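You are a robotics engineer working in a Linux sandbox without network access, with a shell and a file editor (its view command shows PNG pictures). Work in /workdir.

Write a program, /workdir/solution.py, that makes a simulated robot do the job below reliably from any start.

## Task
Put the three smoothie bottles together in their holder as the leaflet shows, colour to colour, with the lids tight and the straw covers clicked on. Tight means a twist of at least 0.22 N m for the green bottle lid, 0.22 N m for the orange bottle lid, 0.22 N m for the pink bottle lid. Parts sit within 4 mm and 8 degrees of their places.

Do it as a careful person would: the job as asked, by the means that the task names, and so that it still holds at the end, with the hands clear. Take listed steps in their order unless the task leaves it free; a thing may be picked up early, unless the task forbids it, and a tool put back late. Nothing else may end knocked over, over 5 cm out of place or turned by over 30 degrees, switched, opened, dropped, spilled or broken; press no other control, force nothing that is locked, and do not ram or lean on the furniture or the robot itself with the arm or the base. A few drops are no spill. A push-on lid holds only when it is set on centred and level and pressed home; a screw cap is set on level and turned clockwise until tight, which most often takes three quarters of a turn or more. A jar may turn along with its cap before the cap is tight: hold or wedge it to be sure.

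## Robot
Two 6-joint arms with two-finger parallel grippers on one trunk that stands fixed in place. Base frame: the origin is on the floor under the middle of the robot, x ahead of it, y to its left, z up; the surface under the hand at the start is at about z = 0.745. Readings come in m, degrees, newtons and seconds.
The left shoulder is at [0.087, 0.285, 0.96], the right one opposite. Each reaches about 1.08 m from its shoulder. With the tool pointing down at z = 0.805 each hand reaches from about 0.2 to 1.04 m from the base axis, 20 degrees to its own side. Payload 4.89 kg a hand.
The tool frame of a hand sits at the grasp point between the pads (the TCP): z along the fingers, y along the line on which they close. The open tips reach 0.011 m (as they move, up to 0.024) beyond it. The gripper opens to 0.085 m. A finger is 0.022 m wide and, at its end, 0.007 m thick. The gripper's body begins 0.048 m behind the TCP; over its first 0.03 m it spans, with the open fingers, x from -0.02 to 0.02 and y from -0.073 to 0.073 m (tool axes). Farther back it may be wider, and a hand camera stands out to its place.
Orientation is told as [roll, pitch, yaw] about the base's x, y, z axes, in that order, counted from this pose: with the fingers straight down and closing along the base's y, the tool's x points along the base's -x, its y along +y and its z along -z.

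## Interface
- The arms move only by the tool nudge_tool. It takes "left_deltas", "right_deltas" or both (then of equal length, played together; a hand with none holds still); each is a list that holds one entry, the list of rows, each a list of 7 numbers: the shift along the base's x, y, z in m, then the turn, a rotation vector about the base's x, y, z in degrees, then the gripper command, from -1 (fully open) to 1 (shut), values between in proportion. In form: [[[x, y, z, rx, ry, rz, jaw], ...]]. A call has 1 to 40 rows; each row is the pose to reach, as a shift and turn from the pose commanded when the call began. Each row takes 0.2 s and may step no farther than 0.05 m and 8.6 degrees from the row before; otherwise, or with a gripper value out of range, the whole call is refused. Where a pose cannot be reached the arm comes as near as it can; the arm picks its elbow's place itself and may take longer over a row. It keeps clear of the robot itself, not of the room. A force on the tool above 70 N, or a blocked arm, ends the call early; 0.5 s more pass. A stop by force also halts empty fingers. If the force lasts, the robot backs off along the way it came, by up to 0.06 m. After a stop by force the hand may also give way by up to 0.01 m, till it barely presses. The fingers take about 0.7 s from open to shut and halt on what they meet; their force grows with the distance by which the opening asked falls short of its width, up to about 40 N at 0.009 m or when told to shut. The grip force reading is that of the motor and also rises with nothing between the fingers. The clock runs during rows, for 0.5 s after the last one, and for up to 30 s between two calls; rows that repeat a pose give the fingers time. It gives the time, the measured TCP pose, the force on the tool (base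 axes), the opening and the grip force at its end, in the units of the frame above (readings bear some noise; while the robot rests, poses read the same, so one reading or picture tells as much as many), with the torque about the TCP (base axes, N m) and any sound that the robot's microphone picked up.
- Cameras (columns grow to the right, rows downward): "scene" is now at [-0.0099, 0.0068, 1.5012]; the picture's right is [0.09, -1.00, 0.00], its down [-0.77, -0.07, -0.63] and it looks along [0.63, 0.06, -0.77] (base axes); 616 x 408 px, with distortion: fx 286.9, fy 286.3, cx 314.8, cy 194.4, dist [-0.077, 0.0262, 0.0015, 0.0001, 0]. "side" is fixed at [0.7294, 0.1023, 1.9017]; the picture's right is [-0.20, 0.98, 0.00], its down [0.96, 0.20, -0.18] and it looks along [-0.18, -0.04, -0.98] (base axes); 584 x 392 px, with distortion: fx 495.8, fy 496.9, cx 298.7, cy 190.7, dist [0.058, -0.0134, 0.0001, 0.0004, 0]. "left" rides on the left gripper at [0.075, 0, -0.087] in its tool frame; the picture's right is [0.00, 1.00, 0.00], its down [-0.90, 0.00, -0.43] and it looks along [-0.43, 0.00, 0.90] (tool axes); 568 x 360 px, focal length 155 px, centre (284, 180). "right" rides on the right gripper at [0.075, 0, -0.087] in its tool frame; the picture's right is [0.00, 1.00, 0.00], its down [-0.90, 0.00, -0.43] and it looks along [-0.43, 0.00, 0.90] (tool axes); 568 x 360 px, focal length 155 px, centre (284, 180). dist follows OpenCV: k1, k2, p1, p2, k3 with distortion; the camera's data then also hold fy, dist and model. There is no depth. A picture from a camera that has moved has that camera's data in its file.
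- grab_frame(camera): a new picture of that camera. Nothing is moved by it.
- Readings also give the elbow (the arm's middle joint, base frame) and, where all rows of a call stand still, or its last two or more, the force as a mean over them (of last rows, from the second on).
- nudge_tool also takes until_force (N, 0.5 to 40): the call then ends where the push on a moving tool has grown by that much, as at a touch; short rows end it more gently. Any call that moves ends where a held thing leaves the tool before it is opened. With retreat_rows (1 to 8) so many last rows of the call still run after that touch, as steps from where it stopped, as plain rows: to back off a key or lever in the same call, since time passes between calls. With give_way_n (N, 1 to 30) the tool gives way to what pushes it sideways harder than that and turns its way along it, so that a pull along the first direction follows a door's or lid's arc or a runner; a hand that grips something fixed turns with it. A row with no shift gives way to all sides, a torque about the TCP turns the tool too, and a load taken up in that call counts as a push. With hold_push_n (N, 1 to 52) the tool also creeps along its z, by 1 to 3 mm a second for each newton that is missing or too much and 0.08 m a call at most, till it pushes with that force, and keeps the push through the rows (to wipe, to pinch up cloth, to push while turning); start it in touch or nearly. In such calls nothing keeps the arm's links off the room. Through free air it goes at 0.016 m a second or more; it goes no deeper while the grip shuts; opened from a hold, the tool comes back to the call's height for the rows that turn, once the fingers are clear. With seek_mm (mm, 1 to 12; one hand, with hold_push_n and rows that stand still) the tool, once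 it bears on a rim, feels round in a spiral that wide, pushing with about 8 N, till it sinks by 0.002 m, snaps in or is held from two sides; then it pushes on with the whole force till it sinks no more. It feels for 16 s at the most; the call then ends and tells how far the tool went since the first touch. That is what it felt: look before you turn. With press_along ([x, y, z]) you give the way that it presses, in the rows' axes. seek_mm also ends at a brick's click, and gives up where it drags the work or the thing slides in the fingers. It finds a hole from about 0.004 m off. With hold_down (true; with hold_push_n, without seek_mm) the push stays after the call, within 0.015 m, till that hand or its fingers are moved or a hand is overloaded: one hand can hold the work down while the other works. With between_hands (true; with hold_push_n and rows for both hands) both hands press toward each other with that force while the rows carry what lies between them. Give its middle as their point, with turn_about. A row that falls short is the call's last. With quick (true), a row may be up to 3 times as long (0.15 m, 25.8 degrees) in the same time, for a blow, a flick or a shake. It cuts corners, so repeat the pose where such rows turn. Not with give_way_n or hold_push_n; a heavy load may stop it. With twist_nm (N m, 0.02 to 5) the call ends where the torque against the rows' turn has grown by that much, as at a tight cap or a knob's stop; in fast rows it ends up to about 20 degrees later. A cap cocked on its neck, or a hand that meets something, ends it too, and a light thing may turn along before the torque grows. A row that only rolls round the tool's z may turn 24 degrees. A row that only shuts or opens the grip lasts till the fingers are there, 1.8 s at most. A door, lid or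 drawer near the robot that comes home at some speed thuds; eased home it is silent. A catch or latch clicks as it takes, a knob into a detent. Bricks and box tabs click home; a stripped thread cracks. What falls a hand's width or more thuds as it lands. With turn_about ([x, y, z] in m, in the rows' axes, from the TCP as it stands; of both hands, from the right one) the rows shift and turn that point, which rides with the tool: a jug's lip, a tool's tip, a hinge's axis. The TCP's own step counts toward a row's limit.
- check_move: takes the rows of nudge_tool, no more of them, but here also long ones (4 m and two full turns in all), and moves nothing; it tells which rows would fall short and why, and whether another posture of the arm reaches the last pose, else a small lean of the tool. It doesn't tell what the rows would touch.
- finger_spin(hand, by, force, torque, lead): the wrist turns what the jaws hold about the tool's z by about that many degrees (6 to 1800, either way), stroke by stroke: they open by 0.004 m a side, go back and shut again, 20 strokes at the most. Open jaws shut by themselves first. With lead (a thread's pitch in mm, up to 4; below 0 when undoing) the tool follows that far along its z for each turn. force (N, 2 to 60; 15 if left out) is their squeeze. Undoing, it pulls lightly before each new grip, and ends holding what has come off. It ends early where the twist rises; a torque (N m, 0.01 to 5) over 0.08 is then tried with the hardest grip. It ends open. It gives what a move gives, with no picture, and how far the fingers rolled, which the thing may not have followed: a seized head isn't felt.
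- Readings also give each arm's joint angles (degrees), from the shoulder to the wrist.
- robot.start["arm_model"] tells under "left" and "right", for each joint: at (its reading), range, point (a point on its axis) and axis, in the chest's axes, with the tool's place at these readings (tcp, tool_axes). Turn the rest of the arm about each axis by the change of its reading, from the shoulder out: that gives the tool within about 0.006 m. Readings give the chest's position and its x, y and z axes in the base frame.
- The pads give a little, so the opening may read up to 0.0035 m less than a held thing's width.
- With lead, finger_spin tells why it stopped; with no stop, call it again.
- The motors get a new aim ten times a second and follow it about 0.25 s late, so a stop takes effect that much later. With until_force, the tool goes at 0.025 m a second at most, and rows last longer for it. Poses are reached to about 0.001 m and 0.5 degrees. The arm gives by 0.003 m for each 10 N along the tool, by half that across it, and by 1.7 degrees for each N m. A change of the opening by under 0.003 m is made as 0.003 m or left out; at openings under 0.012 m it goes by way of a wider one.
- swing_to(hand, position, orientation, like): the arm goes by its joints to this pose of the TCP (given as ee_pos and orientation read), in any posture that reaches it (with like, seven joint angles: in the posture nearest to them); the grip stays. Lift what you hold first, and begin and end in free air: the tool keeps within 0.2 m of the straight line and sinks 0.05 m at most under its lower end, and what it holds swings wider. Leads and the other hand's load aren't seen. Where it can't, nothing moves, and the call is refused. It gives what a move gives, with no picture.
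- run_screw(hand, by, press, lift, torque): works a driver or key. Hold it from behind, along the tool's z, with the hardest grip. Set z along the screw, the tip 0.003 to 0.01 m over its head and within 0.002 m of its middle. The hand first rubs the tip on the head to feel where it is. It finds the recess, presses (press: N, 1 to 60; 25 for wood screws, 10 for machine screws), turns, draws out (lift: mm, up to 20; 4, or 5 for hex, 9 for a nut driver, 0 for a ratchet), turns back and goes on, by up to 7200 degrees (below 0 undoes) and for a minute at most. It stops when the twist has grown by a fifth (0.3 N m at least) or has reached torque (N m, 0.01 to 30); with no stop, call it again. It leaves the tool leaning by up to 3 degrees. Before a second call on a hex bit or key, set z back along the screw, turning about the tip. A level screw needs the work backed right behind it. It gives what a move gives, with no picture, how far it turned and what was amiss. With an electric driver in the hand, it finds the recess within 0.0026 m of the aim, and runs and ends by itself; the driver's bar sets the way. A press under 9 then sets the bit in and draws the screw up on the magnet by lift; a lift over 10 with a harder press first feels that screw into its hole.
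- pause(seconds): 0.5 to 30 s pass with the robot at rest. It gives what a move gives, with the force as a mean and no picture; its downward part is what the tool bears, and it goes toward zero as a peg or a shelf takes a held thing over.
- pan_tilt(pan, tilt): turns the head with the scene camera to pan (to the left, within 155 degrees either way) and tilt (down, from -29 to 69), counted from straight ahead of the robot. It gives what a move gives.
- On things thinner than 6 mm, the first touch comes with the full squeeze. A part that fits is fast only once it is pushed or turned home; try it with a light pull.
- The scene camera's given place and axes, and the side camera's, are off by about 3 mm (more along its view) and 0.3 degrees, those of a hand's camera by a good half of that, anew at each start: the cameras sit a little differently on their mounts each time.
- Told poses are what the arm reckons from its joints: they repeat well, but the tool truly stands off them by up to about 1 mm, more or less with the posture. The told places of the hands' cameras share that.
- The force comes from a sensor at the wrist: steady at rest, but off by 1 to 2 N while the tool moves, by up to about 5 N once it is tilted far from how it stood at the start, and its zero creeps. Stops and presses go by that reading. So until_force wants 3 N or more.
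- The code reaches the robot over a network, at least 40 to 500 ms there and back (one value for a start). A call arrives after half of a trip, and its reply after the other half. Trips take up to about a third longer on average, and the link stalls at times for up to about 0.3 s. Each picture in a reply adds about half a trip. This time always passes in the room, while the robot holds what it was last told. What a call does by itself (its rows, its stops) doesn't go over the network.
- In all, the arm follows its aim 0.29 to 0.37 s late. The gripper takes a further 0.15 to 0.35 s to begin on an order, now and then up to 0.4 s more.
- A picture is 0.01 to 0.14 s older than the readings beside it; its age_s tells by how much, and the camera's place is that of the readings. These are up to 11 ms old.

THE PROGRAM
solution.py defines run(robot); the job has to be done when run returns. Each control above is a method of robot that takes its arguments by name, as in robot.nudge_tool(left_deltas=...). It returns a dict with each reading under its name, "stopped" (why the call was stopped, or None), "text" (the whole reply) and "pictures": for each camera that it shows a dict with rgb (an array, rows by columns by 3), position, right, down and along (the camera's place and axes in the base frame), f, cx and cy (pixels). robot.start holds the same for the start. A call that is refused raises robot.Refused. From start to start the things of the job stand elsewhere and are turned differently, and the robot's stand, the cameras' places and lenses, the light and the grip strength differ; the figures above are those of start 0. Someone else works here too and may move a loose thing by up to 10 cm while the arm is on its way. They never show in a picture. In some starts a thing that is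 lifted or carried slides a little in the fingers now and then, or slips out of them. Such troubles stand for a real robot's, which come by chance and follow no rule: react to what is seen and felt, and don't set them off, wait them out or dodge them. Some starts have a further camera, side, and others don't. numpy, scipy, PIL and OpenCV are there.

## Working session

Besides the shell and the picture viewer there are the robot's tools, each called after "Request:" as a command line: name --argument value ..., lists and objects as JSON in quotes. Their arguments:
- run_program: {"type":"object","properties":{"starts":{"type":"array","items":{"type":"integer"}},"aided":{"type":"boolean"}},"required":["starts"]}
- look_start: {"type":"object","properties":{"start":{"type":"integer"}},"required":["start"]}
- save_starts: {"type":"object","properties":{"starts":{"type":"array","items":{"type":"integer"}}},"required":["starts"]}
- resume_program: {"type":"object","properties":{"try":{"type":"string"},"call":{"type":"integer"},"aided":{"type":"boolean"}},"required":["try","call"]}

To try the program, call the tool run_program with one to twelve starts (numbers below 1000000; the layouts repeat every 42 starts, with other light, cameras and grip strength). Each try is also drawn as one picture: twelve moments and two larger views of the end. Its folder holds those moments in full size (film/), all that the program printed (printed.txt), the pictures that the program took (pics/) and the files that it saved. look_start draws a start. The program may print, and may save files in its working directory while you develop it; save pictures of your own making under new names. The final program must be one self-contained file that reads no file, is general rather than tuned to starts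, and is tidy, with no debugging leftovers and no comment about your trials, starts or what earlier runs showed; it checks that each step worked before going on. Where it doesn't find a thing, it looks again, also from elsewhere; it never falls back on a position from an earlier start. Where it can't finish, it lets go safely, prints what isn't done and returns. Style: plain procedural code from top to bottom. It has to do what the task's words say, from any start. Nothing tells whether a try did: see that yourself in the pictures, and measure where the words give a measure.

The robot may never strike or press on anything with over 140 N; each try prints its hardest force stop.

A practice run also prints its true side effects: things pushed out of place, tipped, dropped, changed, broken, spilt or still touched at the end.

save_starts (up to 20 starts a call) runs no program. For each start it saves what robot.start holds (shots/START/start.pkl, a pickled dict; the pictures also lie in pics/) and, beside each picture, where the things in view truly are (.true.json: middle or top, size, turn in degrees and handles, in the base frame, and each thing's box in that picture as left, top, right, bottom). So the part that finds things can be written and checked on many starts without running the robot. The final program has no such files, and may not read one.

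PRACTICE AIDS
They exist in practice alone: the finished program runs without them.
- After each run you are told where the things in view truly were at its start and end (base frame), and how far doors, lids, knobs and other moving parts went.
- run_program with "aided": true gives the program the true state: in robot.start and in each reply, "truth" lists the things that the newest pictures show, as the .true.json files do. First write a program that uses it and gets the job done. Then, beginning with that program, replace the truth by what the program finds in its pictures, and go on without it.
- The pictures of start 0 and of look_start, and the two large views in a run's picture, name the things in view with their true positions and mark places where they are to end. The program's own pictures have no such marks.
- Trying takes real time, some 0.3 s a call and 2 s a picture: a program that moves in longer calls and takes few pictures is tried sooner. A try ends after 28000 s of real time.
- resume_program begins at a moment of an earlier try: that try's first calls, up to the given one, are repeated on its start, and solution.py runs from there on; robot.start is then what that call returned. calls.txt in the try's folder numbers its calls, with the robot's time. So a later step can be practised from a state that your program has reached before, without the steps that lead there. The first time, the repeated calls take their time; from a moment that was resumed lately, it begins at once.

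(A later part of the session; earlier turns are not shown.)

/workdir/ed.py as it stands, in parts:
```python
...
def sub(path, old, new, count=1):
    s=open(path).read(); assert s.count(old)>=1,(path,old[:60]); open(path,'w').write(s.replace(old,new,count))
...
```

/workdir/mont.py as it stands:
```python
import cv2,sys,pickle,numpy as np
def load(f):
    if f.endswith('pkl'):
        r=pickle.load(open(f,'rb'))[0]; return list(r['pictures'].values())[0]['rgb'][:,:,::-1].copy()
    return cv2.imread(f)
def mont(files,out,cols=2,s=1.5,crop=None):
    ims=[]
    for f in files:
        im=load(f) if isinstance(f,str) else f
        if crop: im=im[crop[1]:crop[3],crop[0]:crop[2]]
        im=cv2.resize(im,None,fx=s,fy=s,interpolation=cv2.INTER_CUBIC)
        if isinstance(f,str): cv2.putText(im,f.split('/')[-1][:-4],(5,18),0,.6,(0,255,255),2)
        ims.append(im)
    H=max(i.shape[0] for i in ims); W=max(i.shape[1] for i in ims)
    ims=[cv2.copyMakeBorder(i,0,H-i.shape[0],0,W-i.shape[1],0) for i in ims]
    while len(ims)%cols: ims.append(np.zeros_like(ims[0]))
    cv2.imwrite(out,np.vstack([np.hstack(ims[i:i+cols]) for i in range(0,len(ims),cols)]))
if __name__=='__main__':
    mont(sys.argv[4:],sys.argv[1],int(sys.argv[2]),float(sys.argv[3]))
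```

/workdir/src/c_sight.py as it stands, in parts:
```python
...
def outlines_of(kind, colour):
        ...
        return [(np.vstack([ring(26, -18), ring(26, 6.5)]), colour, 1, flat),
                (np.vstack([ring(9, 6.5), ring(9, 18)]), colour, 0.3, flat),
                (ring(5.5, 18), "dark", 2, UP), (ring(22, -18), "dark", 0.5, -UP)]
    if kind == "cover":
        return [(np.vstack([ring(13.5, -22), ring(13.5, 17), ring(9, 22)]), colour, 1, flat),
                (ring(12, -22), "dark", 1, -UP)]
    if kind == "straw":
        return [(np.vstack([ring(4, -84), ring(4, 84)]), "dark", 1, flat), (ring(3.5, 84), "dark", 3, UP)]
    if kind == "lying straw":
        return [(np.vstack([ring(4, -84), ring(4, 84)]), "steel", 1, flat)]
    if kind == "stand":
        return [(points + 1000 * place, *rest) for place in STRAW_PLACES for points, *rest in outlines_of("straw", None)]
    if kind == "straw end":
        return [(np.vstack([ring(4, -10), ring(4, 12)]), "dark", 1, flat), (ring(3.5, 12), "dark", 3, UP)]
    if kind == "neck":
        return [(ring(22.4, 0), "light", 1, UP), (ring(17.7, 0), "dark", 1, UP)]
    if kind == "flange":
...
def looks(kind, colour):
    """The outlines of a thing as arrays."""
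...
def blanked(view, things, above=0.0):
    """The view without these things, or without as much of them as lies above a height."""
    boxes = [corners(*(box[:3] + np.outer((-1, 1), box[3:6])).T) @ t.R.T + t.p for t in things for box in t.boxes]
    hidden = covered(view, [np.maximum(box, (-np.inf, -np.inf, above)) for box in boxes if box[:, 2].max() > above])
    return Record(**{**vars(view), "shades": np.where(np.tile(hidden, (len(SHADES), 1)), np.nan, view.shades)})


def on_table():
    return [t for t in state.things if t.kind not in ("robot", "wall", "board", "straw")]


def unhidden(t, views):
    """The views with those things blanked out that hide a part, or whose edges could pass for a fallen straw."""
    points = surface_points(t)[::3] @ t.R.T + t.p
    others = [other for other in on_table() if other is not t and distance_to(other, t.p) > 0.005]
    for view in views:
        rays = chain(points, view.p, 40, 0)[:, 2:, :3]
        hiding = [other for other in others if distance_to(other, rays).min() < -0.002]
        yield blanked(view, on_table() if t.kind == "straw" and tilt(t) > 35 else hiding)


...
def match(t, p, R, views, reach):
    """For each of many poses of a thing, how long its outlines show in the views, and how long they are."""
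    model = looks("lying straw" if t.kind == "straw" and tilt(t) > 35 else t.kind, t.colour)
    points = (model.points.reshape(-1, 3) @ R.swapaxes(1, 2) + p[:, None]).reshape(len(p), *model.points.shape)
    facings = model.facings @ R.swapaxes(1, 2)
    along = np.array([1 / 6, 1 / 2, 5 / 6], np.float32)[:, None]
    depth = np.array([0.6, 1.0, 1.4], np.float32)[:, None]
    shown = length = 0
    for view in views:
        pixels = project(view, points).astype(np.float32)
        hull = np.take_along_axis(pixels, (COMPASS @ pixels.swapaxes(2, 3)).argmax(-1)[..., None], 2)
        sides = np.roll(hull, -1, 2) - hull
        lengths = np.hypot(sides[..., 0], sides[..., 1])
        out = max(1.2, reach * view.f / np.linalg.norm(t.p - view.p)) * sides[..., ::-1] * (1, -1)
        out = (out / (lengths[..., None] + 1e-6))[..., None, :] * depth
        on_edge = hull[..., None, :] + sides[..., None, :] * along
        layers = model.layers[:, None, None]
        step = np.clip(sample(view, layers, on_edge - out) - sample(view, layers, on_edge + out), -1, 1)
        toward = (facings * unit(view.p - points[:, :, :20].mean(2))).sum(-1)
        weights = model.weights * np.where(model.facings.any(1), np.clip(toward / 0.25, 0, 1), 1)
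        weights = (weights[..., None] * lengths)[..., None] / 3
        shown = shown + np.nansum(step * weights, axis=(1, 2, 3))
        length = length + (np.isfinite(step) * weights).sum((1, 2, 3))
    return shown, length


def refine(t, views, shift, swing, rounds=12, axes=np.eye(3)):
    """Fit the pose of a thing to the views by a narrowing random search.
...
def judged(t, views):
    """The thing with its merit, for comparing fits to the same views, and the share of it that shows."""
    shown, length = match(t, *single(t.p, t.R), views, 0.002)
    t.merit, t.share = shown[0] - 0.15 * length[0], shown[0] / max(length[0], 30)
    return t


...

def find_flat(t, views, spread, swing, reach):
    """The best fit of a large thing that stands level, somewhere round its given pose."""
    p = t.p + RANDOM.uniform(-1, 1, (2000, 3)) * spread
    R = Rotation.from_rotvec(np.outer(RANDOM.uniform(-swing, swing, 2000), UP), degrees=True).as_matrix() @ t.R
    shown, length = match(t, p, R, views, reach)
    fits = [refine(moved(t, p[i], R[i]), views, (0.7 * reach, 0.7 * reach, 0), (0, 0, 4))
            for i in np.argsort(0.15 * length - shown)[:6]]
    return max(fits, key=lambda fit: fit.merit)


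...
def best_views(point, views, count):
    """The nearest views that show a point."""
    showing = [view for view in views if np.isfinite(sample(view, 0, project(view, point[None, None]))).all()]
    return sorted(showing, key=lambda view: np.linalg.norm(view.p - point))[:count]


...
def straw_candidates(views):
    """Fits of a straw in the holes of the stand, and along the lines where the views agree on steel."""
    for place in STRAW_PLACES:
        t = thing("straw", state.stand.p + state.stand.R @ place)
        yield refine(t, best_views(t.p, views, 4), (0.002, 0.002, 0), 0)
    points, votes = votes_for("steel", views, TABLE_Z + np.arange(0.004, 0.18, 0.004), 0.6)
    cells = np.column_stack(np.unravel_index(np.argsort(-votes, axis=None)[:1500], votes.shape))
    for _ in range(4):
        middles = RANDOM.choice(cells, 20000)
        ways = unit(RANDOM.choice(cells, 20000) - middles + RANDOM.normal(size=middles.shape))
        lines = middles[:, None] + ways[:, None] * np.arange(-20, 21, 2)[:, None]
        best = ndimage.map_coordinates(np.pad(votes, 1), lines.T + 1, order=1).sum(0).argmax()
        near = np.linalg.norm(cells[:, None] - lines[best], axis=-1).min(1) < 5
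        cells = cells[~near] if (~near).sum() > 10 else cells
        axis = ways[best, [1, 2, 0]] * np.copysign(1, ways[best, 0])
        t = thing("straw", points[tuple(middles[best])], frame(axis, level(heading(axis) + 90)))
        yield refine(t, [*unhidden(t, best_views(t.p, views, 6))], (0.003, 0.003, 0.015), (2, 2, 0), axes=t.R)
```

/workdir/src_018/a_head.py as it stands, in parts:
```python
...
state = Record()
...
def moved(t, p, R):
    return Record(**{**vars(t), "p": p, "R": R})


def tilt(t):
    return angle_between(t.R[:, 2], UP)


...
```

```bash
cd /workdir && sed -n 341,667p src/e_work.py; cat src/dev_log.py; cat build.py; cat sv.py
```

```text
    return state.load[hand] and reading(hand, "opening") > 0.003


def put_away(hand):
    """Set down whatever the hand still holds, at worst right where it is, and bring the hand into free air."""
    if holding(hand):
        t = held_thing(hand)
        leans = () if t.kind == "straw" else (0, LYING[t.kind])
        rests = (resting_pose(hand, t, state.load[hand], state.aim[hand], lean) for lean in leans)
        try:
            set_down(hand, *next(filter(None, rests), state.taken_from))
        except Setback:
            if holding(hand):
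                feel_down(hand, 0.3)
                let_go(hand)
    if state.load[hand]:
        note("LOST", state.load[hand].kind, held_thing(hand).p.round(3))
        state.load[hand], state.lost = None, True
    if clearance(hand, single(*state.aim[hand]), state.jaw[hand]) < 0.015:
        rise(hand, 0.06)
    state.jaw[hand] = FULL_OPEN


# ---------------------------------------------------------------- fitting

# How high over the table the rim is that a part goes into or over.
ENTRY = {"bottle": 0.062, "strainer": 0.141, "lid": 0.149, "straw": 0.166, "cover": 0.189}
# How far over its seat a part may be when a light push takes it no farther.
SLACK = {"bottle": 0.012, "strainer": 0.009, "lid": 0.011, "straw": 0.012, "cover": 0.008}
# Where a part is tried, in mm along the tool's x and y, one after the other.
PECKS = [(0, 0), (1.5, 0), (-1.5, 0), (0, 1.4), (0, -1.4), (3, 0), (-3, 0), (1.5, 1.5), (-1.5, -1.5),
         (1.5, -1.5), (-1.5, 1.5), (4.5, 0), (-4.5, 0), (0, 2.8), (0, -2.8)]
THREAD = 550  # how far a lid turns from set on to tight
PITCH = 0.004
TIGHT = 0.35  # N m
PUSH = 20  # N on a lid while it is turned
GIVE = 0.0005  # how far the arm is strained for each newton of push


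def aim(hand, colour):
    """Look at the seat from straight above. Gives its middle and the turn for the held part."""
    load = state.load[hand]
    for _ in range(3):
        R = seat_turn(hand, load, colour)
        if R is None:
            raise Setback(f"the {hand} hand has no room at the {colour} pocket")
        face = seated(top_face(colour), colour)
        travel(hand, *overhead_pose(hand, at_height(face.p, TABLE_Z + ENTRY[load.kind]), R @ load.R.T))
        view = take_view(hand)
        check_load(hand, view)
        if follow_holder([view], False):
            fit = refine(seated(face.kind, colour), [view], (0.002, 0.002, 0), (0, 0, face.kind == "pocket"))
            note("aim", load.kind, fit.p.round(4), round(fit.share, 2), ((fit.p - face.p) * 1000).round(1), round(heading(fit.R[:, 0]) - heading(face.R[:, 0]), 1))
            if plainness(fit) > 0.7 and np.linalg.norm(fit.p - face.p) < 0.006:
                return fit.p, fit.R @ face.R.T @ R
        spots = state.holder.p + corners((0.07,), (-0.06, 0.06), (0,))
        follow_holder([view] + [view for spot in spots for view in look_from_above(hand, spot, 0)], True)
    raise Setback(f"the seat for the {load.kind} is not to be seen")


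def bring_over(hand, p, R):
    """Bring the held part's lower end to a point, and make good what the arm is off by."""
    load = state.load[hand]
    half = HEIGHT[load.kind] / 2
    go_straight(hand, *holding_pose(load, p + half * UP, R))
    for _ in range(2):
        t = held_thing(hand)
        miss = (p - t.p + half * t.R[:, 2]) * (1, 1, 0)
        if np.linalg.norm(miss) < 0.0005:
            return
        go_straight(hand, state.aim[hand][0] + 0.7 * miss)


def lower_in(hand, middle, R):
    """Lower the held part into its seat, trying round about if it meets a rim."""
    load = state.load[hand]
    start = at_height(middle, TABLE_Z + ENTRY[load.kind] + 0.006)
    seat_z = TABLE_Z + SEAT[load.kind]
    travel(hand, *holding_pose(load, start + (HEIGHT[load.kind] / 2 + 0.028) * UP, R))
    if load.kind != "cover":
        check_load(hand, take_view(hand))
    for x, y in PECKS:
        bring_over(hand, start + R @ load.R.T @ (x, y, 0) * (0.001, 0.001, 0), R)
        check_grip(hand)
        depth = held_thing(hand).p[2] - seat_z
        touched = feel_down(hand, depth + 0.004, ((0, 0.011), (depth - SLACK[load.kind], 1)))
        check_grip(hand)
        over = held_thing(hand).p[2] - seat_z
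        note("lowered", load.kind, (x, y), touched, round(over * 1000, 1), reading(hand, "ft_force"))
        if over < SLACK[load.kind]:
            return
        rise(hand, depth - over)
    raise Setback(f"the {load.kind} does not go in")


def press(hand, force, angles, **options):
    """Press down while the tool rolls clockwise through these angles. Gives how far it rolled."""
    axis = state.aim[hand][1][:, 2]
    before = wrist_roll(hand, *tool_pose(hand))
    send(hand, [(0, 0, 0, *(axis * a)) for a in angles], hold_push_n=force, **options)
    state.aim[hand] = tool_pose(hand)
    note("press", force, round(wrist_roll(hand, *tool_pose(hand)) - before), round(held_thing(hand).p[2], 4), reading(hand, "ft_force"), reading(hand, "ft_torque"))
    return wrist_roll(hand, *state.aim[hand]) - before


def ease_off(hand):
    push = reading(hand, "ft_force")[2]
    if push > 4:
        rise(hand, GIVE * push)


def grip_anew(hand, middle, turned, roll):
    """Let go of a lid that has been turned so far, roll the wrist to a new angle and grip it again."""
    load = state.load[hand]
    ease_off(hand)
    set_jaws(hand, load.width + 0.010)
    rise(hand, 0.002)
    height = TABLE_Z + SEAT["lid"] + max(THREAD - turned, 0) / 360 * PITCH
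    p = at_height(middle, height + GRIP["lid"][0] - GRIP["lid"][1] + tip_reach(load.width))
    now = wrist_roll(hand, *state.aim[hand])
    go_straight(hand, p, rolled_frame(hand, p, -UP, now))
    angles = np.linspace(0, np.clip(roll - now, -240, 240), 13)[1:]
    p, R = state.aim[hand]
    send(hand, [(0, 0, 0, *(R[:, 2] * a)) for a in angles])
    state.aim[hand] = p, turn(R[:, 2], angles[-1]) @ R
    set_jaws(hand, 0)
    load.p, load.R = np.array([0, 0, p[2] - height]), TOOL_DOWN
    check_grip(hand)


def tighten(hand, zero):
    """Turn the lid on in small steps. Tells whether it comes to bear the twist at a standstill."""
    for _ in range(10):
        press(hand, PUSH, (0, 0, 2, 2, 2))
        if reading(hand, "ft_torque")[2] - zero > TIGHT:
            return True
    return False


def screw_on(hand, middle, turned):
    """Turn a lid down stroke by stroke and tighten it. The push keeps the holder from turning along."""
    zero = reading(hand, "ft_torque")[2]
    for _ in range(8):
        if wrist_roll(hand, *state.aim[hand]) > 90:
            grip_anew(hand, middle, turned, -140)
        roll = wrist_roll(hand, *state.aim[hand])
        angles = [0]
        while angles[-1] < min(230, 130 - roll):
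            angles.append(angles[-1] + (4 if abs(turned + angles[-1] - THREAD) < 30 else 12))
        turned += press(hand, PUSH, angles, twist_nm=0.15)
        check_grip(hand)
        if "torque" in str(state.reply["stopped"]):
            if turned < THREAD / 2:
                press(hand, 3, np.linspace(0, max(-165 - wrist_roll(hand, *state.aim[hand]), -240), 21))
                raise Setback("the lid is cocked")
            if tighten(hand, zero):
                return
    raise Setback("the lid finds no thread")


def click_on(hand):
    """Press the cover home. Tells whether it was heard to click."""
    for force in (20, 32):
        press(hand, force, [0] * 10)
        if state.clicked:
            break
    return state.clicked


def mark_fitted(t, colour):
    seat = seated(t.kind, colour)
    t.p, t.R, t.home = seat.p, seat.R, colour


def shows_on_seat(face, views, shift, swing):
    """Whether the views show the face of a seated part where it should be."""
    straw = face.kind == "straw end"
    fit = refine(face, views, shift * np.array([1, 1, not straw]), 0 if straw else swing)
    note("at seat", face.kind, len(views), ((fit.p - face.p) * 1000).round(1), round(tilt(fit), 1), round(fit.share, 2))
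    return plainness(fit) > 1 and np.linalg.norm(fit.p - face.p) < (0.008 if straw else 0.0045) and tilt(fit) < 8


def look_at_seat(hand, kind, colour):
    """Look from all round whether a part is on its seat."""
    views = views_round(hand, seated(FACE[kind], colour))
    if not views:
        raise Setback(f"the {colour} pocket can't be seen from two sides")
    follow_holder(views, True)
    return shows_on_seat(seated(FACE[kind], colour), views, 0.003, 4)


def finish(hand, colour, middle, turned=0):
    """Fasten the held part on its seat and let go. Unless it was felt or heard to go home, look if it has."""
    load = state.load[hand]
    try:
        if load.kind == "lid":
            screw_on(hand, middle, turned)
        if load.kind == "lid" or load.kind == "cover" and click_on(hand):
            load.home = colour
    finally:
        ease_off(hand)
        t = let_go(hand)
    face = seated(FACE[t.kind], colour)
    face.p[:2] = middle[:2]
    if not (t.home or t.kind != "cover" and shows_on_seat(face, [take_view(hand)], (0.003, 0.003, 0), 0)
            or look_at_seat(hand, t.kind, colour)):
        raise Setback(f"the {t.kind} does not sit in its place")
    mark_fitted(t, colour)


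def on_seat(t, colour):
    miss = t.p - seated(t.kind, colour).p
    return np.linalg.norm(miss[:2]) < 0.005 and -0.004 < miss[2] < SLACK[t.kind] and tilt(t) < 8


def next_step(t, colour):
    """Fit a part if it can be taken from above, or else bring it nearer to that."""
    for hand in HANDS if 2 * t.p[1] + state.holder.p[1] > 0 else HANDS[::-1]:
        park(other_hand(hand))
        if not study(hand, t):
            continue
        if colour and on_seat(t, colour) and t.kind not in ("lid", "cover"):
            return mark_fitted(t, colour)
        state.clicked = False
        grasp = plan_fit(hand, t, colour) if colour else None
        if grasp and on_seat(t, colour):
            grip(hand, t, grasp)
            return finish(hand, colour, t.p, max(THREAD - (t.p[2] - TABLE_Z - SEAT["lid"]) / PITCH * 360, 0))
        if grasp:
            take(hand, t, grasp)
            middle, R = aim(hand, colour)
            lower_in(hand, middle, R)
            return finish(hand, colour, middle)
        plan = plan_shift(hand, t)
        if plan:
            take(hand, t, plan[0])
            return set_down(hand, *plan[1])
    raise Setback(f"there is no room to take the {t.kind}")


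# ---------------------------------------------------------------- the job

def survey():
    find_holder()
    views = overview(0, 0)
    find_furniture(views)
    find_parts(views, missing())


def search_again(kind, colour):
    """Look over the table anew, from other places, and at the seat of the part whose turn it is."""
    count = state.searches = state.searches + 1
    views = overview((0, 70, -70)[count % 3], (0.04, -0.04)[count % 2])
    follow_holder(views, True)
    keep_track(views, loose())
    find_parts(views, missing(), state.doubted if count % 3 else ())
    state.lost = False
    t = seated(kind, colour)
    if (kind, t.colour) in missing():
        hand = HANDS[int(t.p[1] < 0)]
        park(other_hand(hand))
        if not look_at_seat(hand, kind, colour):
            raise Setback(f"a {kind} is not to be found")
        state.things.append(t)
        t.home = None if kind in ("lid", "cover") else colour


def advance(kind, colour):
    """Do the next thing that brings a part of this kind to the pocket of this colour."""
    seat = seated(kind, colour)
    if state.lost or not loose(kind, colour):
        search_again(kind, colour)
    else:
        next_step(min(loose(kind, colour), key=lambda t: np.linalg.norm(t.p - seat.p)), colour)


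def attempt(step, *arguments):
    """Try a step from a clean start. Tells whether it went through."""
    try:
        for hand in HANDS:
            put_away(hand)
        step(*arguments)
        return True
    except Setback as setback:
        note("SETBACK", step.__name__, *[a for a in arguments if isinstance(a, str)], setback, "|", state.reply["stopped"])
        return False


def assemble(last, trouble):
    """Fit all parts up to those of one kind, in order, turning to the pocket that has given least trouble."""
    while True:
        steps = [(kind, colour) for kind, colour in product(KINDS[:KINDS.index(last) + 1], COLOURS)
                 if not fitted(kind, colour) and all(trouble[other, colour] < 10 for other in KINDS)]
        if not steps:
            break
        step = min(steps, key=lambda step: (KINDS.index(step[0]), trouble[step] // 3))
        state.strictness = max(1 - 0.08 * trouble[step], 0.6)
        trouble[step] += 0.4 if attempt(advance, *step) else 1
    state.strictness = 1.0


def make_room(kind):
    """Take the parts for later steps away from where they would be hemmed in."""
    for t in loose():
        if (t.kind in KINDS[KINDS.index(kind) + 1:] and t.kind != "straw" and any(t is other for other in state.things)
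                and distance_to(state.holder, t.p) < 0.15 and hemmed_in(t)):
            note("hemmed in", t.kind, t.colour)
            attempt(next_step, t, None)


def run(robot):
    wake(robot)
    if not any(attempt(survey) for _ in range(2)):
        print("Nothing is done: the holder was not found.")
        return
    for hand in HANDS[::-1]:
        any(attempt(calibrate, hand) for _ in range(3))
    trouble = dict.fromkeys(product(KINDS, COLOURS), 0)
    for kind in KINDS:
        make_room(kind)
        assemble(kind, trouble)
    for hand in HANDS:
        attempt(park, hand)
    for kind in KINDS:
        for colour in COLOURS:
            if not fitted(kind, colour):
                print(f"Not done: the {kind} at the {colour} pocket.")
import pickle, time, traceback
_LOG=[]; _out=[]; _calls=[0]
def note(*a):
    _out.append('%4d %6.1f '%(_calls[0],state.reply['t'])+' '.join(map(str,a)))
class _Robot:
    def __init__(s,r): s.r=r; s.start=r.start; s.Refused=r.Refused
    def __getattr__(s,n):
        def call(**k):
            _calls[0]+=1
            r=getattr(s.r,n)(**k)
            extra=[l for l in r['text'].split('\n') if not l.startswith(('left_','right_','t:','chest','head','left joints','right joints')) and 'changed by as much' not in l] if n!='grab_frame' else []
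            if extra: note('  text',extra)
            if n=='grab_frame':
                h=k['camera']; c=r['pictures'][h]
                if h in HANDS: _LOG.append(dict(call=_calls[0],tag=[f.name for f in traceback.extract_stack()[-6:-1]],hand=h,pose=tool_pose(h),opening=reading(h,'opening'),truth=r.get('truth'),load=state.load[h],shift=state.camera_shift[h].copy(),cam={k:v for k,v in c.items() if k!='rgb'},png=cv2.imencode('.png',c['rgb'])[1]))
            return r
        return call
_STATES={}; _attempt=attempt
def attempt(step,*a):
    _STATES[_calls[0]]=pickle.dumps({k:v for k,v in vars(state).items() if k not in('robot','reply')})
    note('>',step.__name__,*[x for x in a if isinstance(x,str)])
    return _attempt(step,*a)
_run=run
def run(robot):
    try: _run(_Robot(robot))
    except Exception: _out.append(traceback.format_exc())
    finally:
        open('log.txt','w').write('\n'.join(_out)+'\n')
        pickle.dump((_LOG,state.things),open('views.pkl','wb'))
        pickle.dump(_STATES,open('states.pkl','wb'))
        print('fitted',sum(bool(t.home) for t in state.things),'setbacks',sum('SETBACK' in l for l in _out),'CRASH' if 'Traceback' in _out[-1] else '','cpu %d'%time.process_time())
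import sys
# usage: build.py file1 file2 ... (in src/, without .py) -> solution.py
parts=[open(f'src/{n}.py').read().strip('\n') for n in sys.argv[1:]]
open('solution.py','w').write('\n\n\n'.join(parts)+'\n')
compile(open('solution.py').read(),'solution.py','exec')
# offline access to the solution's functions
import os; os.environ['OMP_NUM_THREADS']='1'; os.environ['OPENBLAS_NUM_THREADS']='1'
from ds import *
import time
for n in ('a_head','b_arm','c_sight'): exec(compile(open(f'/workdir/src/{n}.py').read(),n,'exec'))
cv2.setNumThreads(1)
def fresh(T=None):
    state.camera_shift={h:np.zeros(3) for h in HANDS}; state.table=(.4,-.6),(.9,.6); state.looks={}; state.wood={h:np.array([.35,.45]) for h in HANDS}; state.things=[]
    if T:
        H=np.mean([t['centre'] for t in T if 'steel' in t['name']],0)-[.145,0,0]; state.table=(H[0]-.15,H[1]-.8),(H[0]+.55,H[1]+.8); state.board=thing('board',at_height(H,.751)+[.045,0,0]); state.things=[thing('leaflet',t['centre'],turn(UP,t['yaw']+90)) for t in T if 'leaflet' in t['name']]; return at_height(H,.782)
def mv(l):
    v=make_view(l['hand'],l['cam'],l['pose'],l['opening']); v.rgb=l['cam']['rgb']; return v
def kind_of(n): return 'cover' if 'cover' in n else 'lid' if 'lid' in n else 'bottle' if 'smoothie' in n else 'strainer' if 'insert' in n else 'straw' if 'steel' in n else None
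def draw(v,things,im=None,s=1):
    im=cv2.resize(v.rgb[:,:,::-1],None,fx=s,fy=s,interpolation=cv2.INTER_CUBIC) if im is None else im
    for t in things:
        m=looks(t.kind,t.colour)
        for pts,f in zip(m.points,m.facings):
            P=pts@t.R.T+t.p
            if f.any() and (t.R@f)@(v.p-P.mean(0))<0: continue
            q=((project(v,P)+.5)*s-.5)*16
            cv2.polylines(im,[cv2.convexHull(q.astype(np.int32))],True,(255,255,0),1,cv2.LINE_AA,4)
    return im
def crop(v,things,p,r=.05,size=200):
    c=project(v,p); k=size/(2*r*v.f/np.linalg.norm(p-v.p)); im=draw(v,things,s=k)
    return cv2.getRectSubPix(im,(size,size),tuple(map(float,(c+.5)*k)))
def run_views(d):
    L,things=pickle.load(open(f'/workdir/runs/{d}/views.pkl','rb'))
    fresh(); 
    for t in things:
        if t.kind=='board': state.board=t; state.table=t.p[:2]+(-.215,-.78),t.p[:2]+(.455,.78)
        if t.kind=='leaflet': state.leaflet=t; state.things=[t]
        if t.kind=='holder': state.holder=t
    return L,things
def rv(l):
    l['cam']['rgb']=cv2.imdecode(l['png'],1); state.camera_shift[l['hand']]=l['shift']; return mv(l)
```

```bash
cd /workdir && cat t37.py && cat t14.py && cat t6.py && cat ed.py && cat src/dev_straws.py && cat t7.py
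```

```text
from sv import *
import sys
from mont import mont
ims=[]
for d,sel in [('018_start81',lambda l:418<l['call']<434)]+[(f'014_start{s}',lambda l:'overview' in l['tag'] and 'survey' not in l['tag']) for s in (5,9,14,22,27)]:
    L,things=run_views(d)
    if d[:3]=='018': things=pickle.loads(pickle.load(open(f'runs/{d}/states.pkl','rb'))[418])['things']
    state.things=things; state.stand=[t for t in things if t.kind=='stand'][0]; state.holder=[t for t in things if t.kind=='holder'][0]
    state.table=state.holder.p[:2]+(-.17,-.78),state.holder.p[:2]+(.62,.78)
    V=[l for l in L if sel(l)]; views=[rv(l) for l in V]
    T={tuple(x['centre']):x['tilt'] for l in V for x in l['truth'] if 'steel' in x['name']}
    t0=time.time(); F=list(straw_candidates(views)); print(d,len(V),T,'%.0fs'%(time.time()-t0))
    for f in F:
        c=min(T,key=lambda c:np.linalg.norm(c-f.p)); print('   ',f.p.round(3),round(tilt(f)),round(f.share,2),round(f.merit),'err',((f.p-c)@f.R*1000).round(0),T[c])
    for v in best_views(state.holder.p,views,3): ims.append(crop(v,[f for f in F if f.share>.2],state.holder.p+(.03,0,0),.25,480))
mont(ims,'v/a.png',3,1)
# survey benchmark: t14.py kinds run...
exec(open('/workdir/sv.py').read())
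import sys,itertools
from tab import truth
for d in sys.argv[2:]:
  s=int(d.split('start')[1]); T=truth(s%42)
  if d.startswith('009'):
    L,T=load(s); H=fresh(T); state.holder=thing('holder',H); state.leaflet=state.things[0] if state.things else thing('leaflet',H+(.35,0,.095)); V=[mv(l) for l in L[:8]]
  else:
    L,things=run_views(d); state.holder=thing('holder',state.board.p+(-.045,0,.031)); V=[rv(l) for l in L if 'overview' in l['tag'] and 'survey' in l['tag']]
  for k in sys.argv[1].split(','):
    for c in (COLOURS if k!='strainer' else [None]):
        t0=time.time(); C=candidates(k,c,V); tt=[t for t in T if kind_of(t['name'])==k and (not c or c in t['name'])]; out=[]
        for f in C[:2 if c else 6]:
            t=min(tt,key=lambda t:np.linalg.norm(f.p-t['centre'])); e=np.linalg.norm(f.p-t['centre'])*1000
            out.append('%.2f'%(f.share)+('[%.0f %+.0f]'%(e,tilt(f)-t['tilt']) if e<25 else ''))
        print((d[2:]+' '+k+' ') if c in (None,'green') else '|',*out,'%.0fs'%(time.time()-t0),end=' ' if c in ('green','orange') else '\n')
# offline planner test on all layouts, random headings: t6.py seed starts...
import os; os.environ['OMP_NUM_THREADS']='1'; os.environ['OPENBLAS_NUM_THREADS']='1'
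import sys,time,collections; from tab import truth
for n in ('a_head','b_arm','c_sight','d_look','e_work'): exec(compile(open(f'/workdir/src/{n}.py').read(),n,'exec'))
def note(*a):
    if a[0] in('SETBACK','hemmed in'): out.append(' '.join(map(str,a[:-2] if a[0]=='SETBACK' else a)))
def kind_of(n): return 'cover' if 'cover' in n else 'lid' if 'lid' in n else 'bottle' if 'smoothie' in n else 'strainer' if 'insert' in n else 'straw' if 'steel' in n else None
def follow(hand,path,**k): state.aim[hand]=path[0][-1],path[1][-1]; return False
def tool_pose(hand): return state.aim[hand]
def take_view(hand): return 1
def rise(hand,h,w=UP): state.aim[hand]=state.aim[hand][0]+h*w,state.aim[hand][1]
def set_jaws(hand,o): state.jaw[hand]=o
def reading(hand,n): return state.load[hand].width if state.load[hand] else 0
def study(hand,t): return bool(views_round(hand,t))
def take(hand,t,g):
    roomy=clearance(hand,stretch(hand,(g.hover+.1*UP,g.R),(g.hover,g.R),.01),FULL_OPEN)>.008 and way_to(hand,g.hover,g.R)
    state.jaw[hand]=FULL_OPEN if roomy else g.opening; travel(hand,g.hover,g.R); forget(t); state.load[hand]=g.load; state.jaw[hand]=0; state.aim[hand]=g.p+(.07 if t.kind=='straw' else .02)*UP,g.R
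def set_down(hand,p,R):
    travel(hand,p+.025*UP,R); state.aim[hand]=p,R; w=state.load[hand].width; t=let_go(hand); b=believed(t); t.p,t.R=b.p,b.R; steps[t.uid]+='S' if tilt(t)<8 else 'R' if w==WIDTH[t.kind] or w==.034 else 'E'
def aim(hand,colour):
    l=state.load[hand]; R=seat_turn(hand,l,colour); pt=at_height(seated(l.kind,colour).p,TABLE_Z+ENTRY[l.kind]); travel(hand,*overhead_pose(hand,pt,R@l.R.T)); return pt,R
def lower_in(hand,pt,R):
    l=state.load[hand]; travel(hand,*holding_pose(l,pt+(HEIGHT[l.kind]/2+.023)*UP,R)); state.aim[hand]=holding_pose(l,at_height(pt,TABLE_Z+SEAT[l.kind]),R)
def finish(hand,colour,m,turned=0): t=let_go(hand); mark_fitted(t,colour); steps[t.uid]+='F'
def search_again(*a): raise Setback('search')
seed=int(sys.argv[1]); C=collections.Counter()
for s in map(int,sys.argv[2:]):
    rng=np.random.default_rng(s+100*seed); T=truth(s); H=at_height(np.mean([t['centre'] for t in T if 'steel' in t['name']],0)-[.145,0,0],0)
    state.aim={h:(np.array([.42,SIDE[h]*.52,1.1]),TOOL_DOWN) for h in HANDS}; state.load={h:None for h in HANDS}; state.jaw={h:FULL_OPEN for h in HANDS}
    state.holder=thing('holder',H+[0,0,.782]); state.board=thing('board',H+[.045,0,.751]); state.lost=False; state.caution=.025; state.strictness=1; state.reply={'stopped':None}
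    base=[thing("robot",(0,0,0)),state.holder,state.board,thing('stand',H+[.145,0,.7795]),thing("wall", H+(0,-0.88, 1)),thing("wall", H+(0.70,0,1), turn(UP, 90))]
    parts=[]; steps=collections.defaultdict(str)
    for t in T:
        k=kind_of(t['name'])
        if not k: continue
        c=t['name'].split()[0]; c=c if c in COLOURS else None
        best=None
        if os.environ.get('FLIP') and k in('cover','strainer','lid') and rng.random()<.5: t['tilt']=rng.choice([90,145,145,180]) if k=='lid' else 180
        for i in range(60):
            o=thing(k,t['centre'],turn(UP,t['yaw'] if t['tilt']==0 else rng.uniform(0,360))@turn((0,1,0),t['tilt']),c)
            o=o if k=='straw' else rested(o)
            P=surface_points(o)@o.R.T+o.p; pen=min(distance_to(b,P).min() for b in base+parts) if k!='straw' else 0
            if best is None or pen>best[0]: best=pen,o
            if pen>-.001: break
        best[1].uid=f"{k} {c} {(best[1].p-H).round(3)[:2]} tilt {t['tilt']}"; parts.append(best[1])
    lf=[t for t in T if 'leaflet' in t['name']]
    for i in range(200):
        L=thing('leaflet',lf[0]['centre'],turn(UP,lf[0]['yaw']+90)) if lf else thing('leaflet',H+[rng.uniform(.33,.37),rng.uniform(-.1,.1),.8775],turn(UP,rng.uniform(-6,6)))
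        if min(distance_to(L,surface_points(o)@o.R.T+o.p).min() for o in parts)>.012: break
    state.things=base+[L]+parts; t0=time.time(); out=[]; uids=[p.uid for p in parts]
    trouble=dict.fromkeys(product(KINDS,COLOURS),0)
    for kind in KINDS: make_room(kind); assemble(kind,trouble)
    for u in uids: C[u.split()[0]+' '+steps[u]]+=1
    odd=[u+' '+steps[u] for u in uids if steps[u] not in('F','SF','RSF','ESF','RRSF') and (steps[u] or any(u.split()[0] in o for o in out))]
    if odd or out or len(uids)<15 or time.time()-t0>40: print(s,len(uids),'H',H[:2].round(2),odd,dict(collections.Counter(out)),'%.0fs'%(time.time()-t0),flush=True)
print(sorted(C.items()))
B,C,D,W,A='src/b_arm.py','src/c_sight.py','src/d_look.py','src/e_work.py','src/a_head.py'
def sub(path, old, new, count=1):
    s=open(path).read(); assert s.count(old)>=1,(path,old[:60]); open(path,'w').write(s.replace(old,new,count))
def between(path,a,b,new):
    s=open(path).read(); i=s.index(a); j=s.index(b,i+1); open(path,'w').write(s[:i]+new+s[j:])
def run(robot):
    wake(robot); survey()
    rng=np.random.default_rng(int(abs(robot.start['left_ee_pos'][1])*1e4))
    for t in loose('straw'):
      try:
        hand=HANDS[int(t.p[1]<0)]; park(other_hand(hand)); study(hand,t)
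        take(hand,t,next(best_grasps(hand,t,side_grasps(t,(0,)))))
        load=state.load[hand]
        spot=at_height(state.holder.p+(rng.uniform(-.03,.12),rng.uniform(-.15,.15),0),rng.uniform(1.0,1.04))
        travel(hand,*holding_pose(load,spot,tool_down(0)@load.R))
        set_jaws(hand,FULL_OPEN); state.load[hand]=None; send(hand,[np.zeros(6)]*10)
        note('dropped at',spot)
        for x,y in ((-.05,-.12),(.1,-.12),(.1,.12),(-.05,.12)): look_from_above(hand,spot+(x,y,0),0)
        T=[x for x in _LOG[-1]['truth'] if 'steel' in x['name']]
        note('truth',[(x['centre'],x['tilt'],x['yaw'],x['foot_top_z']) for x in T])
      except Setback as e: note('SETBACK',e)
    overview(70,0.04)
    for x in [x for x in robot.grab_frame(camera='scene')['truth'] if 'steel' in x['name']]:
      try:
        hand=HANDS[int(x['centre'][1]<0)]; park(other_hand(hand)); views_round(hand,thing('cover',x['centre']))
      except Setback as e: note('SETBACK',e)
# t7.py run call0 call1 : montage of views with truth
from sv import *
import sys
from mont import mont
L,things=run_views(sys.argv[1]); a,b=map(int,sys.argv[2:4]); key=sys.argv[4] if len(sys.argv)>4 else None
ims=[]
for l in L:
    if a<=l['call']<=b:
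        v=rv(l); im=v.rgb[:,:,::-1].copy()
        if l['load'] is not None:
            t=l['load']; p,R=l['pose']; im=draw(v,[moved(t,p+R@t.p,R@t.R)])
        cv2.putText(im,f"{l['call']} {l['tag'][-2]}",(5,15),0,.5,(255,255,255),1); ims.append(im)
        if key and l['truth']:
            p,R=l['pose']
            print(l['call'],l['tag'][-2],[(np.round(t['centre'],3).tolist(),t['tilt'],(R.T@(t['centre']-p)*1000).round(0).tolist() if l['load'] is not None else '') for t in l['truth'] if key in t['name']])
mont(ims,'v/a.png',3,.85)
```

View /workdir/v/a.png

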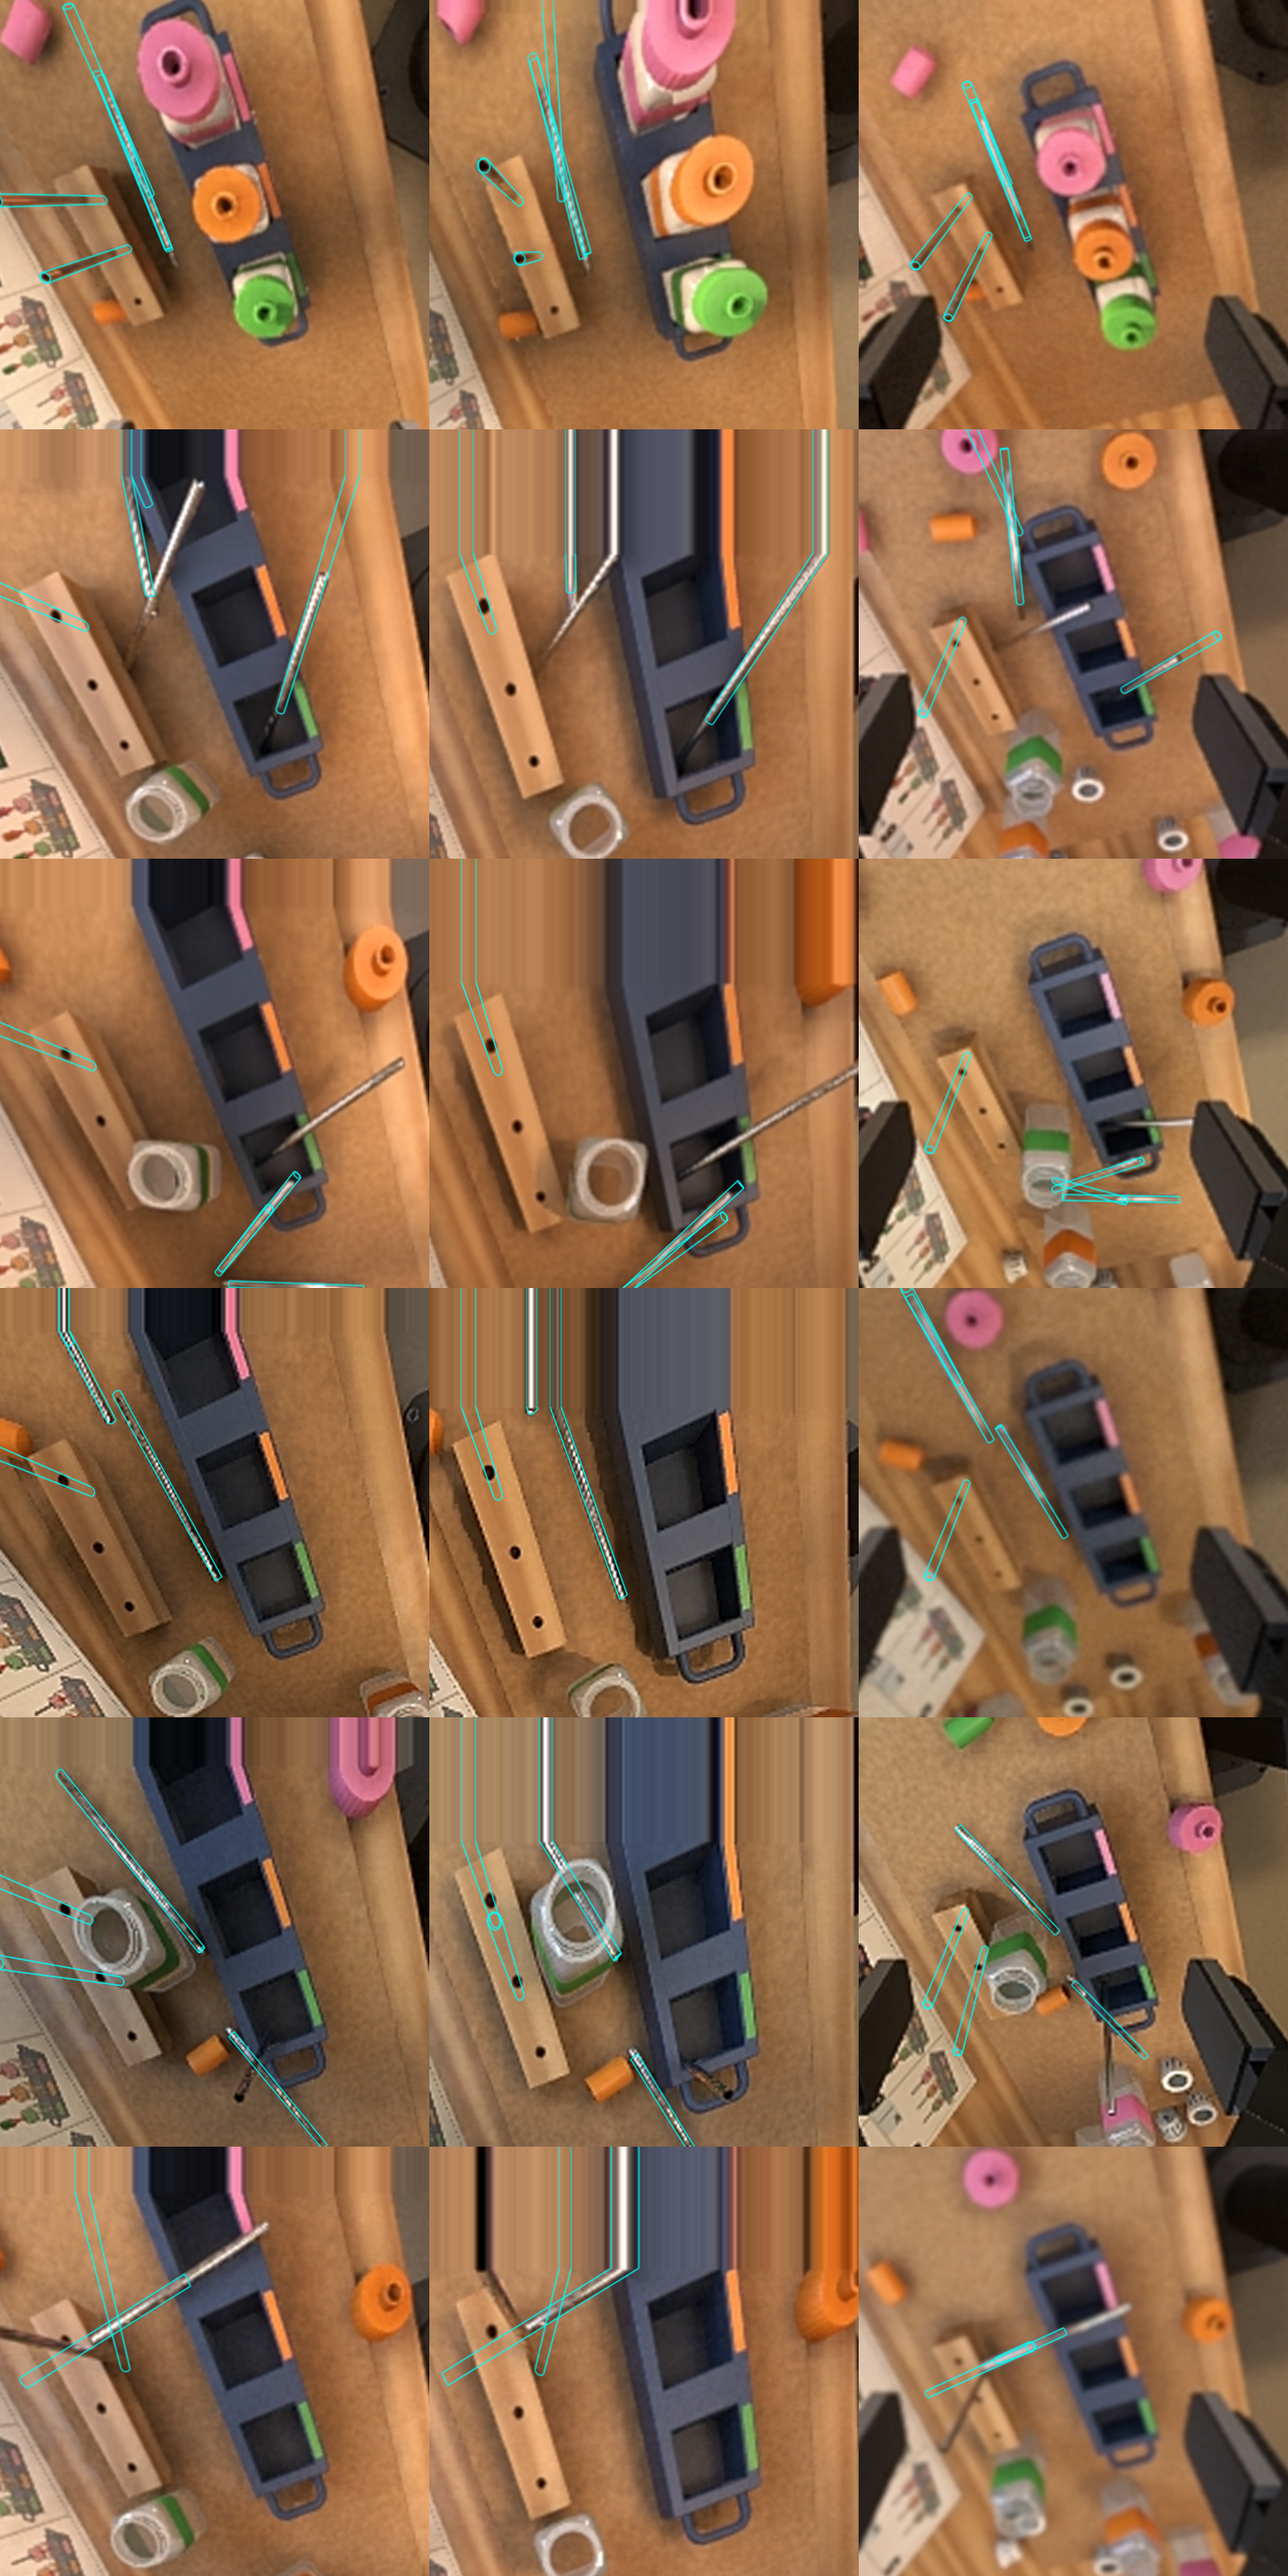

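```bash
cd /workdir && cat > /tmp/e1.py <<'EOF'
exec(open('/workdir/ed.py').read())
# ---- sight
sub(C,'''    return [t for t in state.things if t.kind not in ("robot", "wall", "board", "straw")]
''','''    return [t for t in state.things if t.kind not in ("robot", "wall", "board")]


def fallen_straw(t):
    return t.kind == "straw" and tilt(t) > 35
''')
sub(C,'''        yield blanked(view, on_table() if t.kind == "straw" and tilt(t) > 35 else hiding)''','''        yield blanked(view, others if fallen_straw(t) else hiding)''')
sub(C,'''looks("lying straw" if t.kind == "straw" and tilt(t) > 35 else t.kind, t.colour)''','''looks("fallen straw" if fallen_straw(t) else t.kind, t.colour)''')
sub(C,'''kind == "lying straw"''','''kind == "fallen straw"''')
sub(C,'''def find_flat(''','''def find_straw_near(t, views):
    """The best fit of a straw. Where a fallen one ends is less sure than its line."""
    if not fallen_straw(t):
        return refine(t, views, (0.004, 0.004, 0.002), 1.5)
    views = [*unhidden(t, views)]
    t = refine(t, views, 0.003, (2, 2, 0), axes=t.R)
    slid = (judged(moved(t, t.p + shift * t.R[:, 2], t.R), views) for shift in np.arange(-0.08, 0.08, 0.004))
    return refine(max(slid, key=lambda fit: fit.merit), views, 0.002, (1, 1, 0), axes=t.R)


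def find_flat(''')
sub(C,'''        yield refine(t, [*unhidden(t, best_views(t.p, views, 6))], (0.003, 0.003, 0.015), (2, 2, 0), axes=t.R)''','''        yield find_straw_near(t, best_views(t.p, views, 6))''')
EOF
python /tmp/e1.py && sed -i 's/things=pickle.loads(pickle.load(open(f.runs\/{d}\/states.pkl.,.rb.))\[418\])\[.things.\]/&/' t37.py && timeout 550 python t37.py
```

```text
018_start81 7 {(0.706, 0.074, 0.761): 90, (0.756, 0.121, 0.841): 0, (0.756, 0.066, 0.841): 0} 2s
    [0.761 0.176 0.841] 0 0.17 7 err [ 5. 55.  0.] 0
    [0.756 0.12  0.841] 0 0.43 115 err [-0. -1.  0.] 0
    [0.756 0.066 0.841] 0 0.5 175 err [-0. -0.  0.] 0
    [0.705 0.073 0.761] 92 0.59 274 err [-0.  1. -1.] 90
    [0.704 0.054 0.764] 86 0.56 269 err [ -4.   1. -19.] 90
    [0.678 0.038 0.826] 21 0.16 3 err [-29.  47.  58.] 90
    [0.694 0.003 0.793] 52 0.29 78 err [19.  7. 77.] 90
014_start5 8 {(0.513, -0.15, 0.761): 90, (0.436, 0.03, 0.809): 58, (0.517, -0.07, 0.802): 60} 3s
    [0.607 0.019 0.841] 0 0.11 -17 err [90. 89. 39.] 60
    [ 0.605 -0.034  0.841] 0 0.16 3 err [88. 36. 39.] 60
    [ 0.603 -0.09   0.841] 0 0.25 50 err [ 86. -20.  39.] 60
    [ 0.506 -0.169  0.763] 88 0.57 137 err [-1. -2. 21.] 90
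    [ 0.492 -0.229  0.793] 52 0.38 45 err [25. -5. 84.] 90
    [ 0.48  -0.207  0.826] 17 0.15 -1 err [43. 10. 81.] 90
    [ 0.384 -0.028  0.863] 56 0.33 87 err [-1. -1. 95.] 58
014_start9 8 {(0.502, 0.249, 0.761): 90, (0.522, 0.169, 0.792): 112, (0.417, 0.092, 0.822): 59} 3s
    [0.608 0.086 0.841] 0 0.17 9 err [ 86. -83.  49.] 112
    [0.605 0.023 0.841] 0 0.18 18 err [  83. -146.   49.] 112
    [ 0.608 -0.033  0.841] 0 0.27 63 err [  86. -202.   49.] 112
    [0.498 0.252 0.762] 90 0.71 334 err [-1.  1. -5.] 90
    [0.538 0.177 0.803] 48 0.57 87 err [-20.   1.  -6.] 112
    [0.528 0.215 0.836] 35 0.19 21 err [-25. -46.  37.] 112
    [0.513 0.164 0.797] 68 0.74 126 err [-1.  0. 12.] 112
014_start14 8 {(0.613, -0.208, 0.761): 90, (0.58, -0.051, 0.761): 90, (0.244, -0.18, 0.004): 90} 3s
    [0.658 0.026 0.841] 0 0.12 -14 err [78. 77. 80.] 90
    [ 0.659 -0.03   0.841] 0 0.18 15 err [79. 21. 80.] 90
    [ 0.656 -0.085  0.841] 0 0.26 56 err [ 76. -34.  80.] 90
    [ 0.611 -0.209  0.768] 92 0.5 151 err [-7. -2.  1.] 90
    [ 0.601 -0.237  0.81 ] 42 0.44 53 err [-9. -3. 57.] 90
    [ 0.581 -0.055  0.761] 91 0.57 282 err [-1.  0.  4.] 90
    [ 0.617 -0.255  0.786] 23 0.14 -3 err [13. 38. 34.] 90
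014_start22 8 {(0.444, 0.23, 0.761): 90, (0.44, 0.186, 0.845): 12, (0.492, -0.002, 0.761): 90} 3s
    [0.557 0.127 0.841] 0 0.16 5 err [117. -59.  -4.] 12
    [0.557 0.071 0.841] 0 0.2 29 err [65. 73. 80.] 90
    [0.557 0.015 0.841] 0 0.28 69 err [65. 17. 80.] 90
    [ 0.492 -0.003  0.761] 86 0.66 228 err [-0.  1. -1.] 90
    [0.435 0.255 0.761] 90 0.49 127 err [-0.  1. 27.] 90
    [ 0.674 -0.474  0.834] 18 0.48 62 err [-336.  384.  -26.] 90
    [ 0.513 -0.071  0.826] 17 0.13 -5 err [ 49. -10.  83.] 90
014_start27 8 {(0.496, -0.131, 0.811): 90, (0.588, -0.115, 0.84): 9, (0.229, -0.84, 0.004): 90} 3s
    [ 0.604 -0.022  0.841] 0 0.11 -19 err [16. 93.  1.] 9
    [ 0.606 -0.079  0.841] 0 0.13 -12 err [18. 36.  1.] 9
    [ 0.605 -0.137  0.841] 0 0.14 -8 err [ 17. -22.   1.] 9
    [ 0.568 -0.124  0.811] 88 0.58 132 err [ 28.  -7. -21.] 9
    [ 0.566 -0.129  0.844] 30 0.17 12 err [ 11. -23.   8.] 9
    [ 0.546 -0.139  0.838] 40 0.3 37 err [38. -9. 29.] 9
    [ 0.517 -0.164  0.84 ] 49 0.24 10 err [-1. 17. 46.] 90
```

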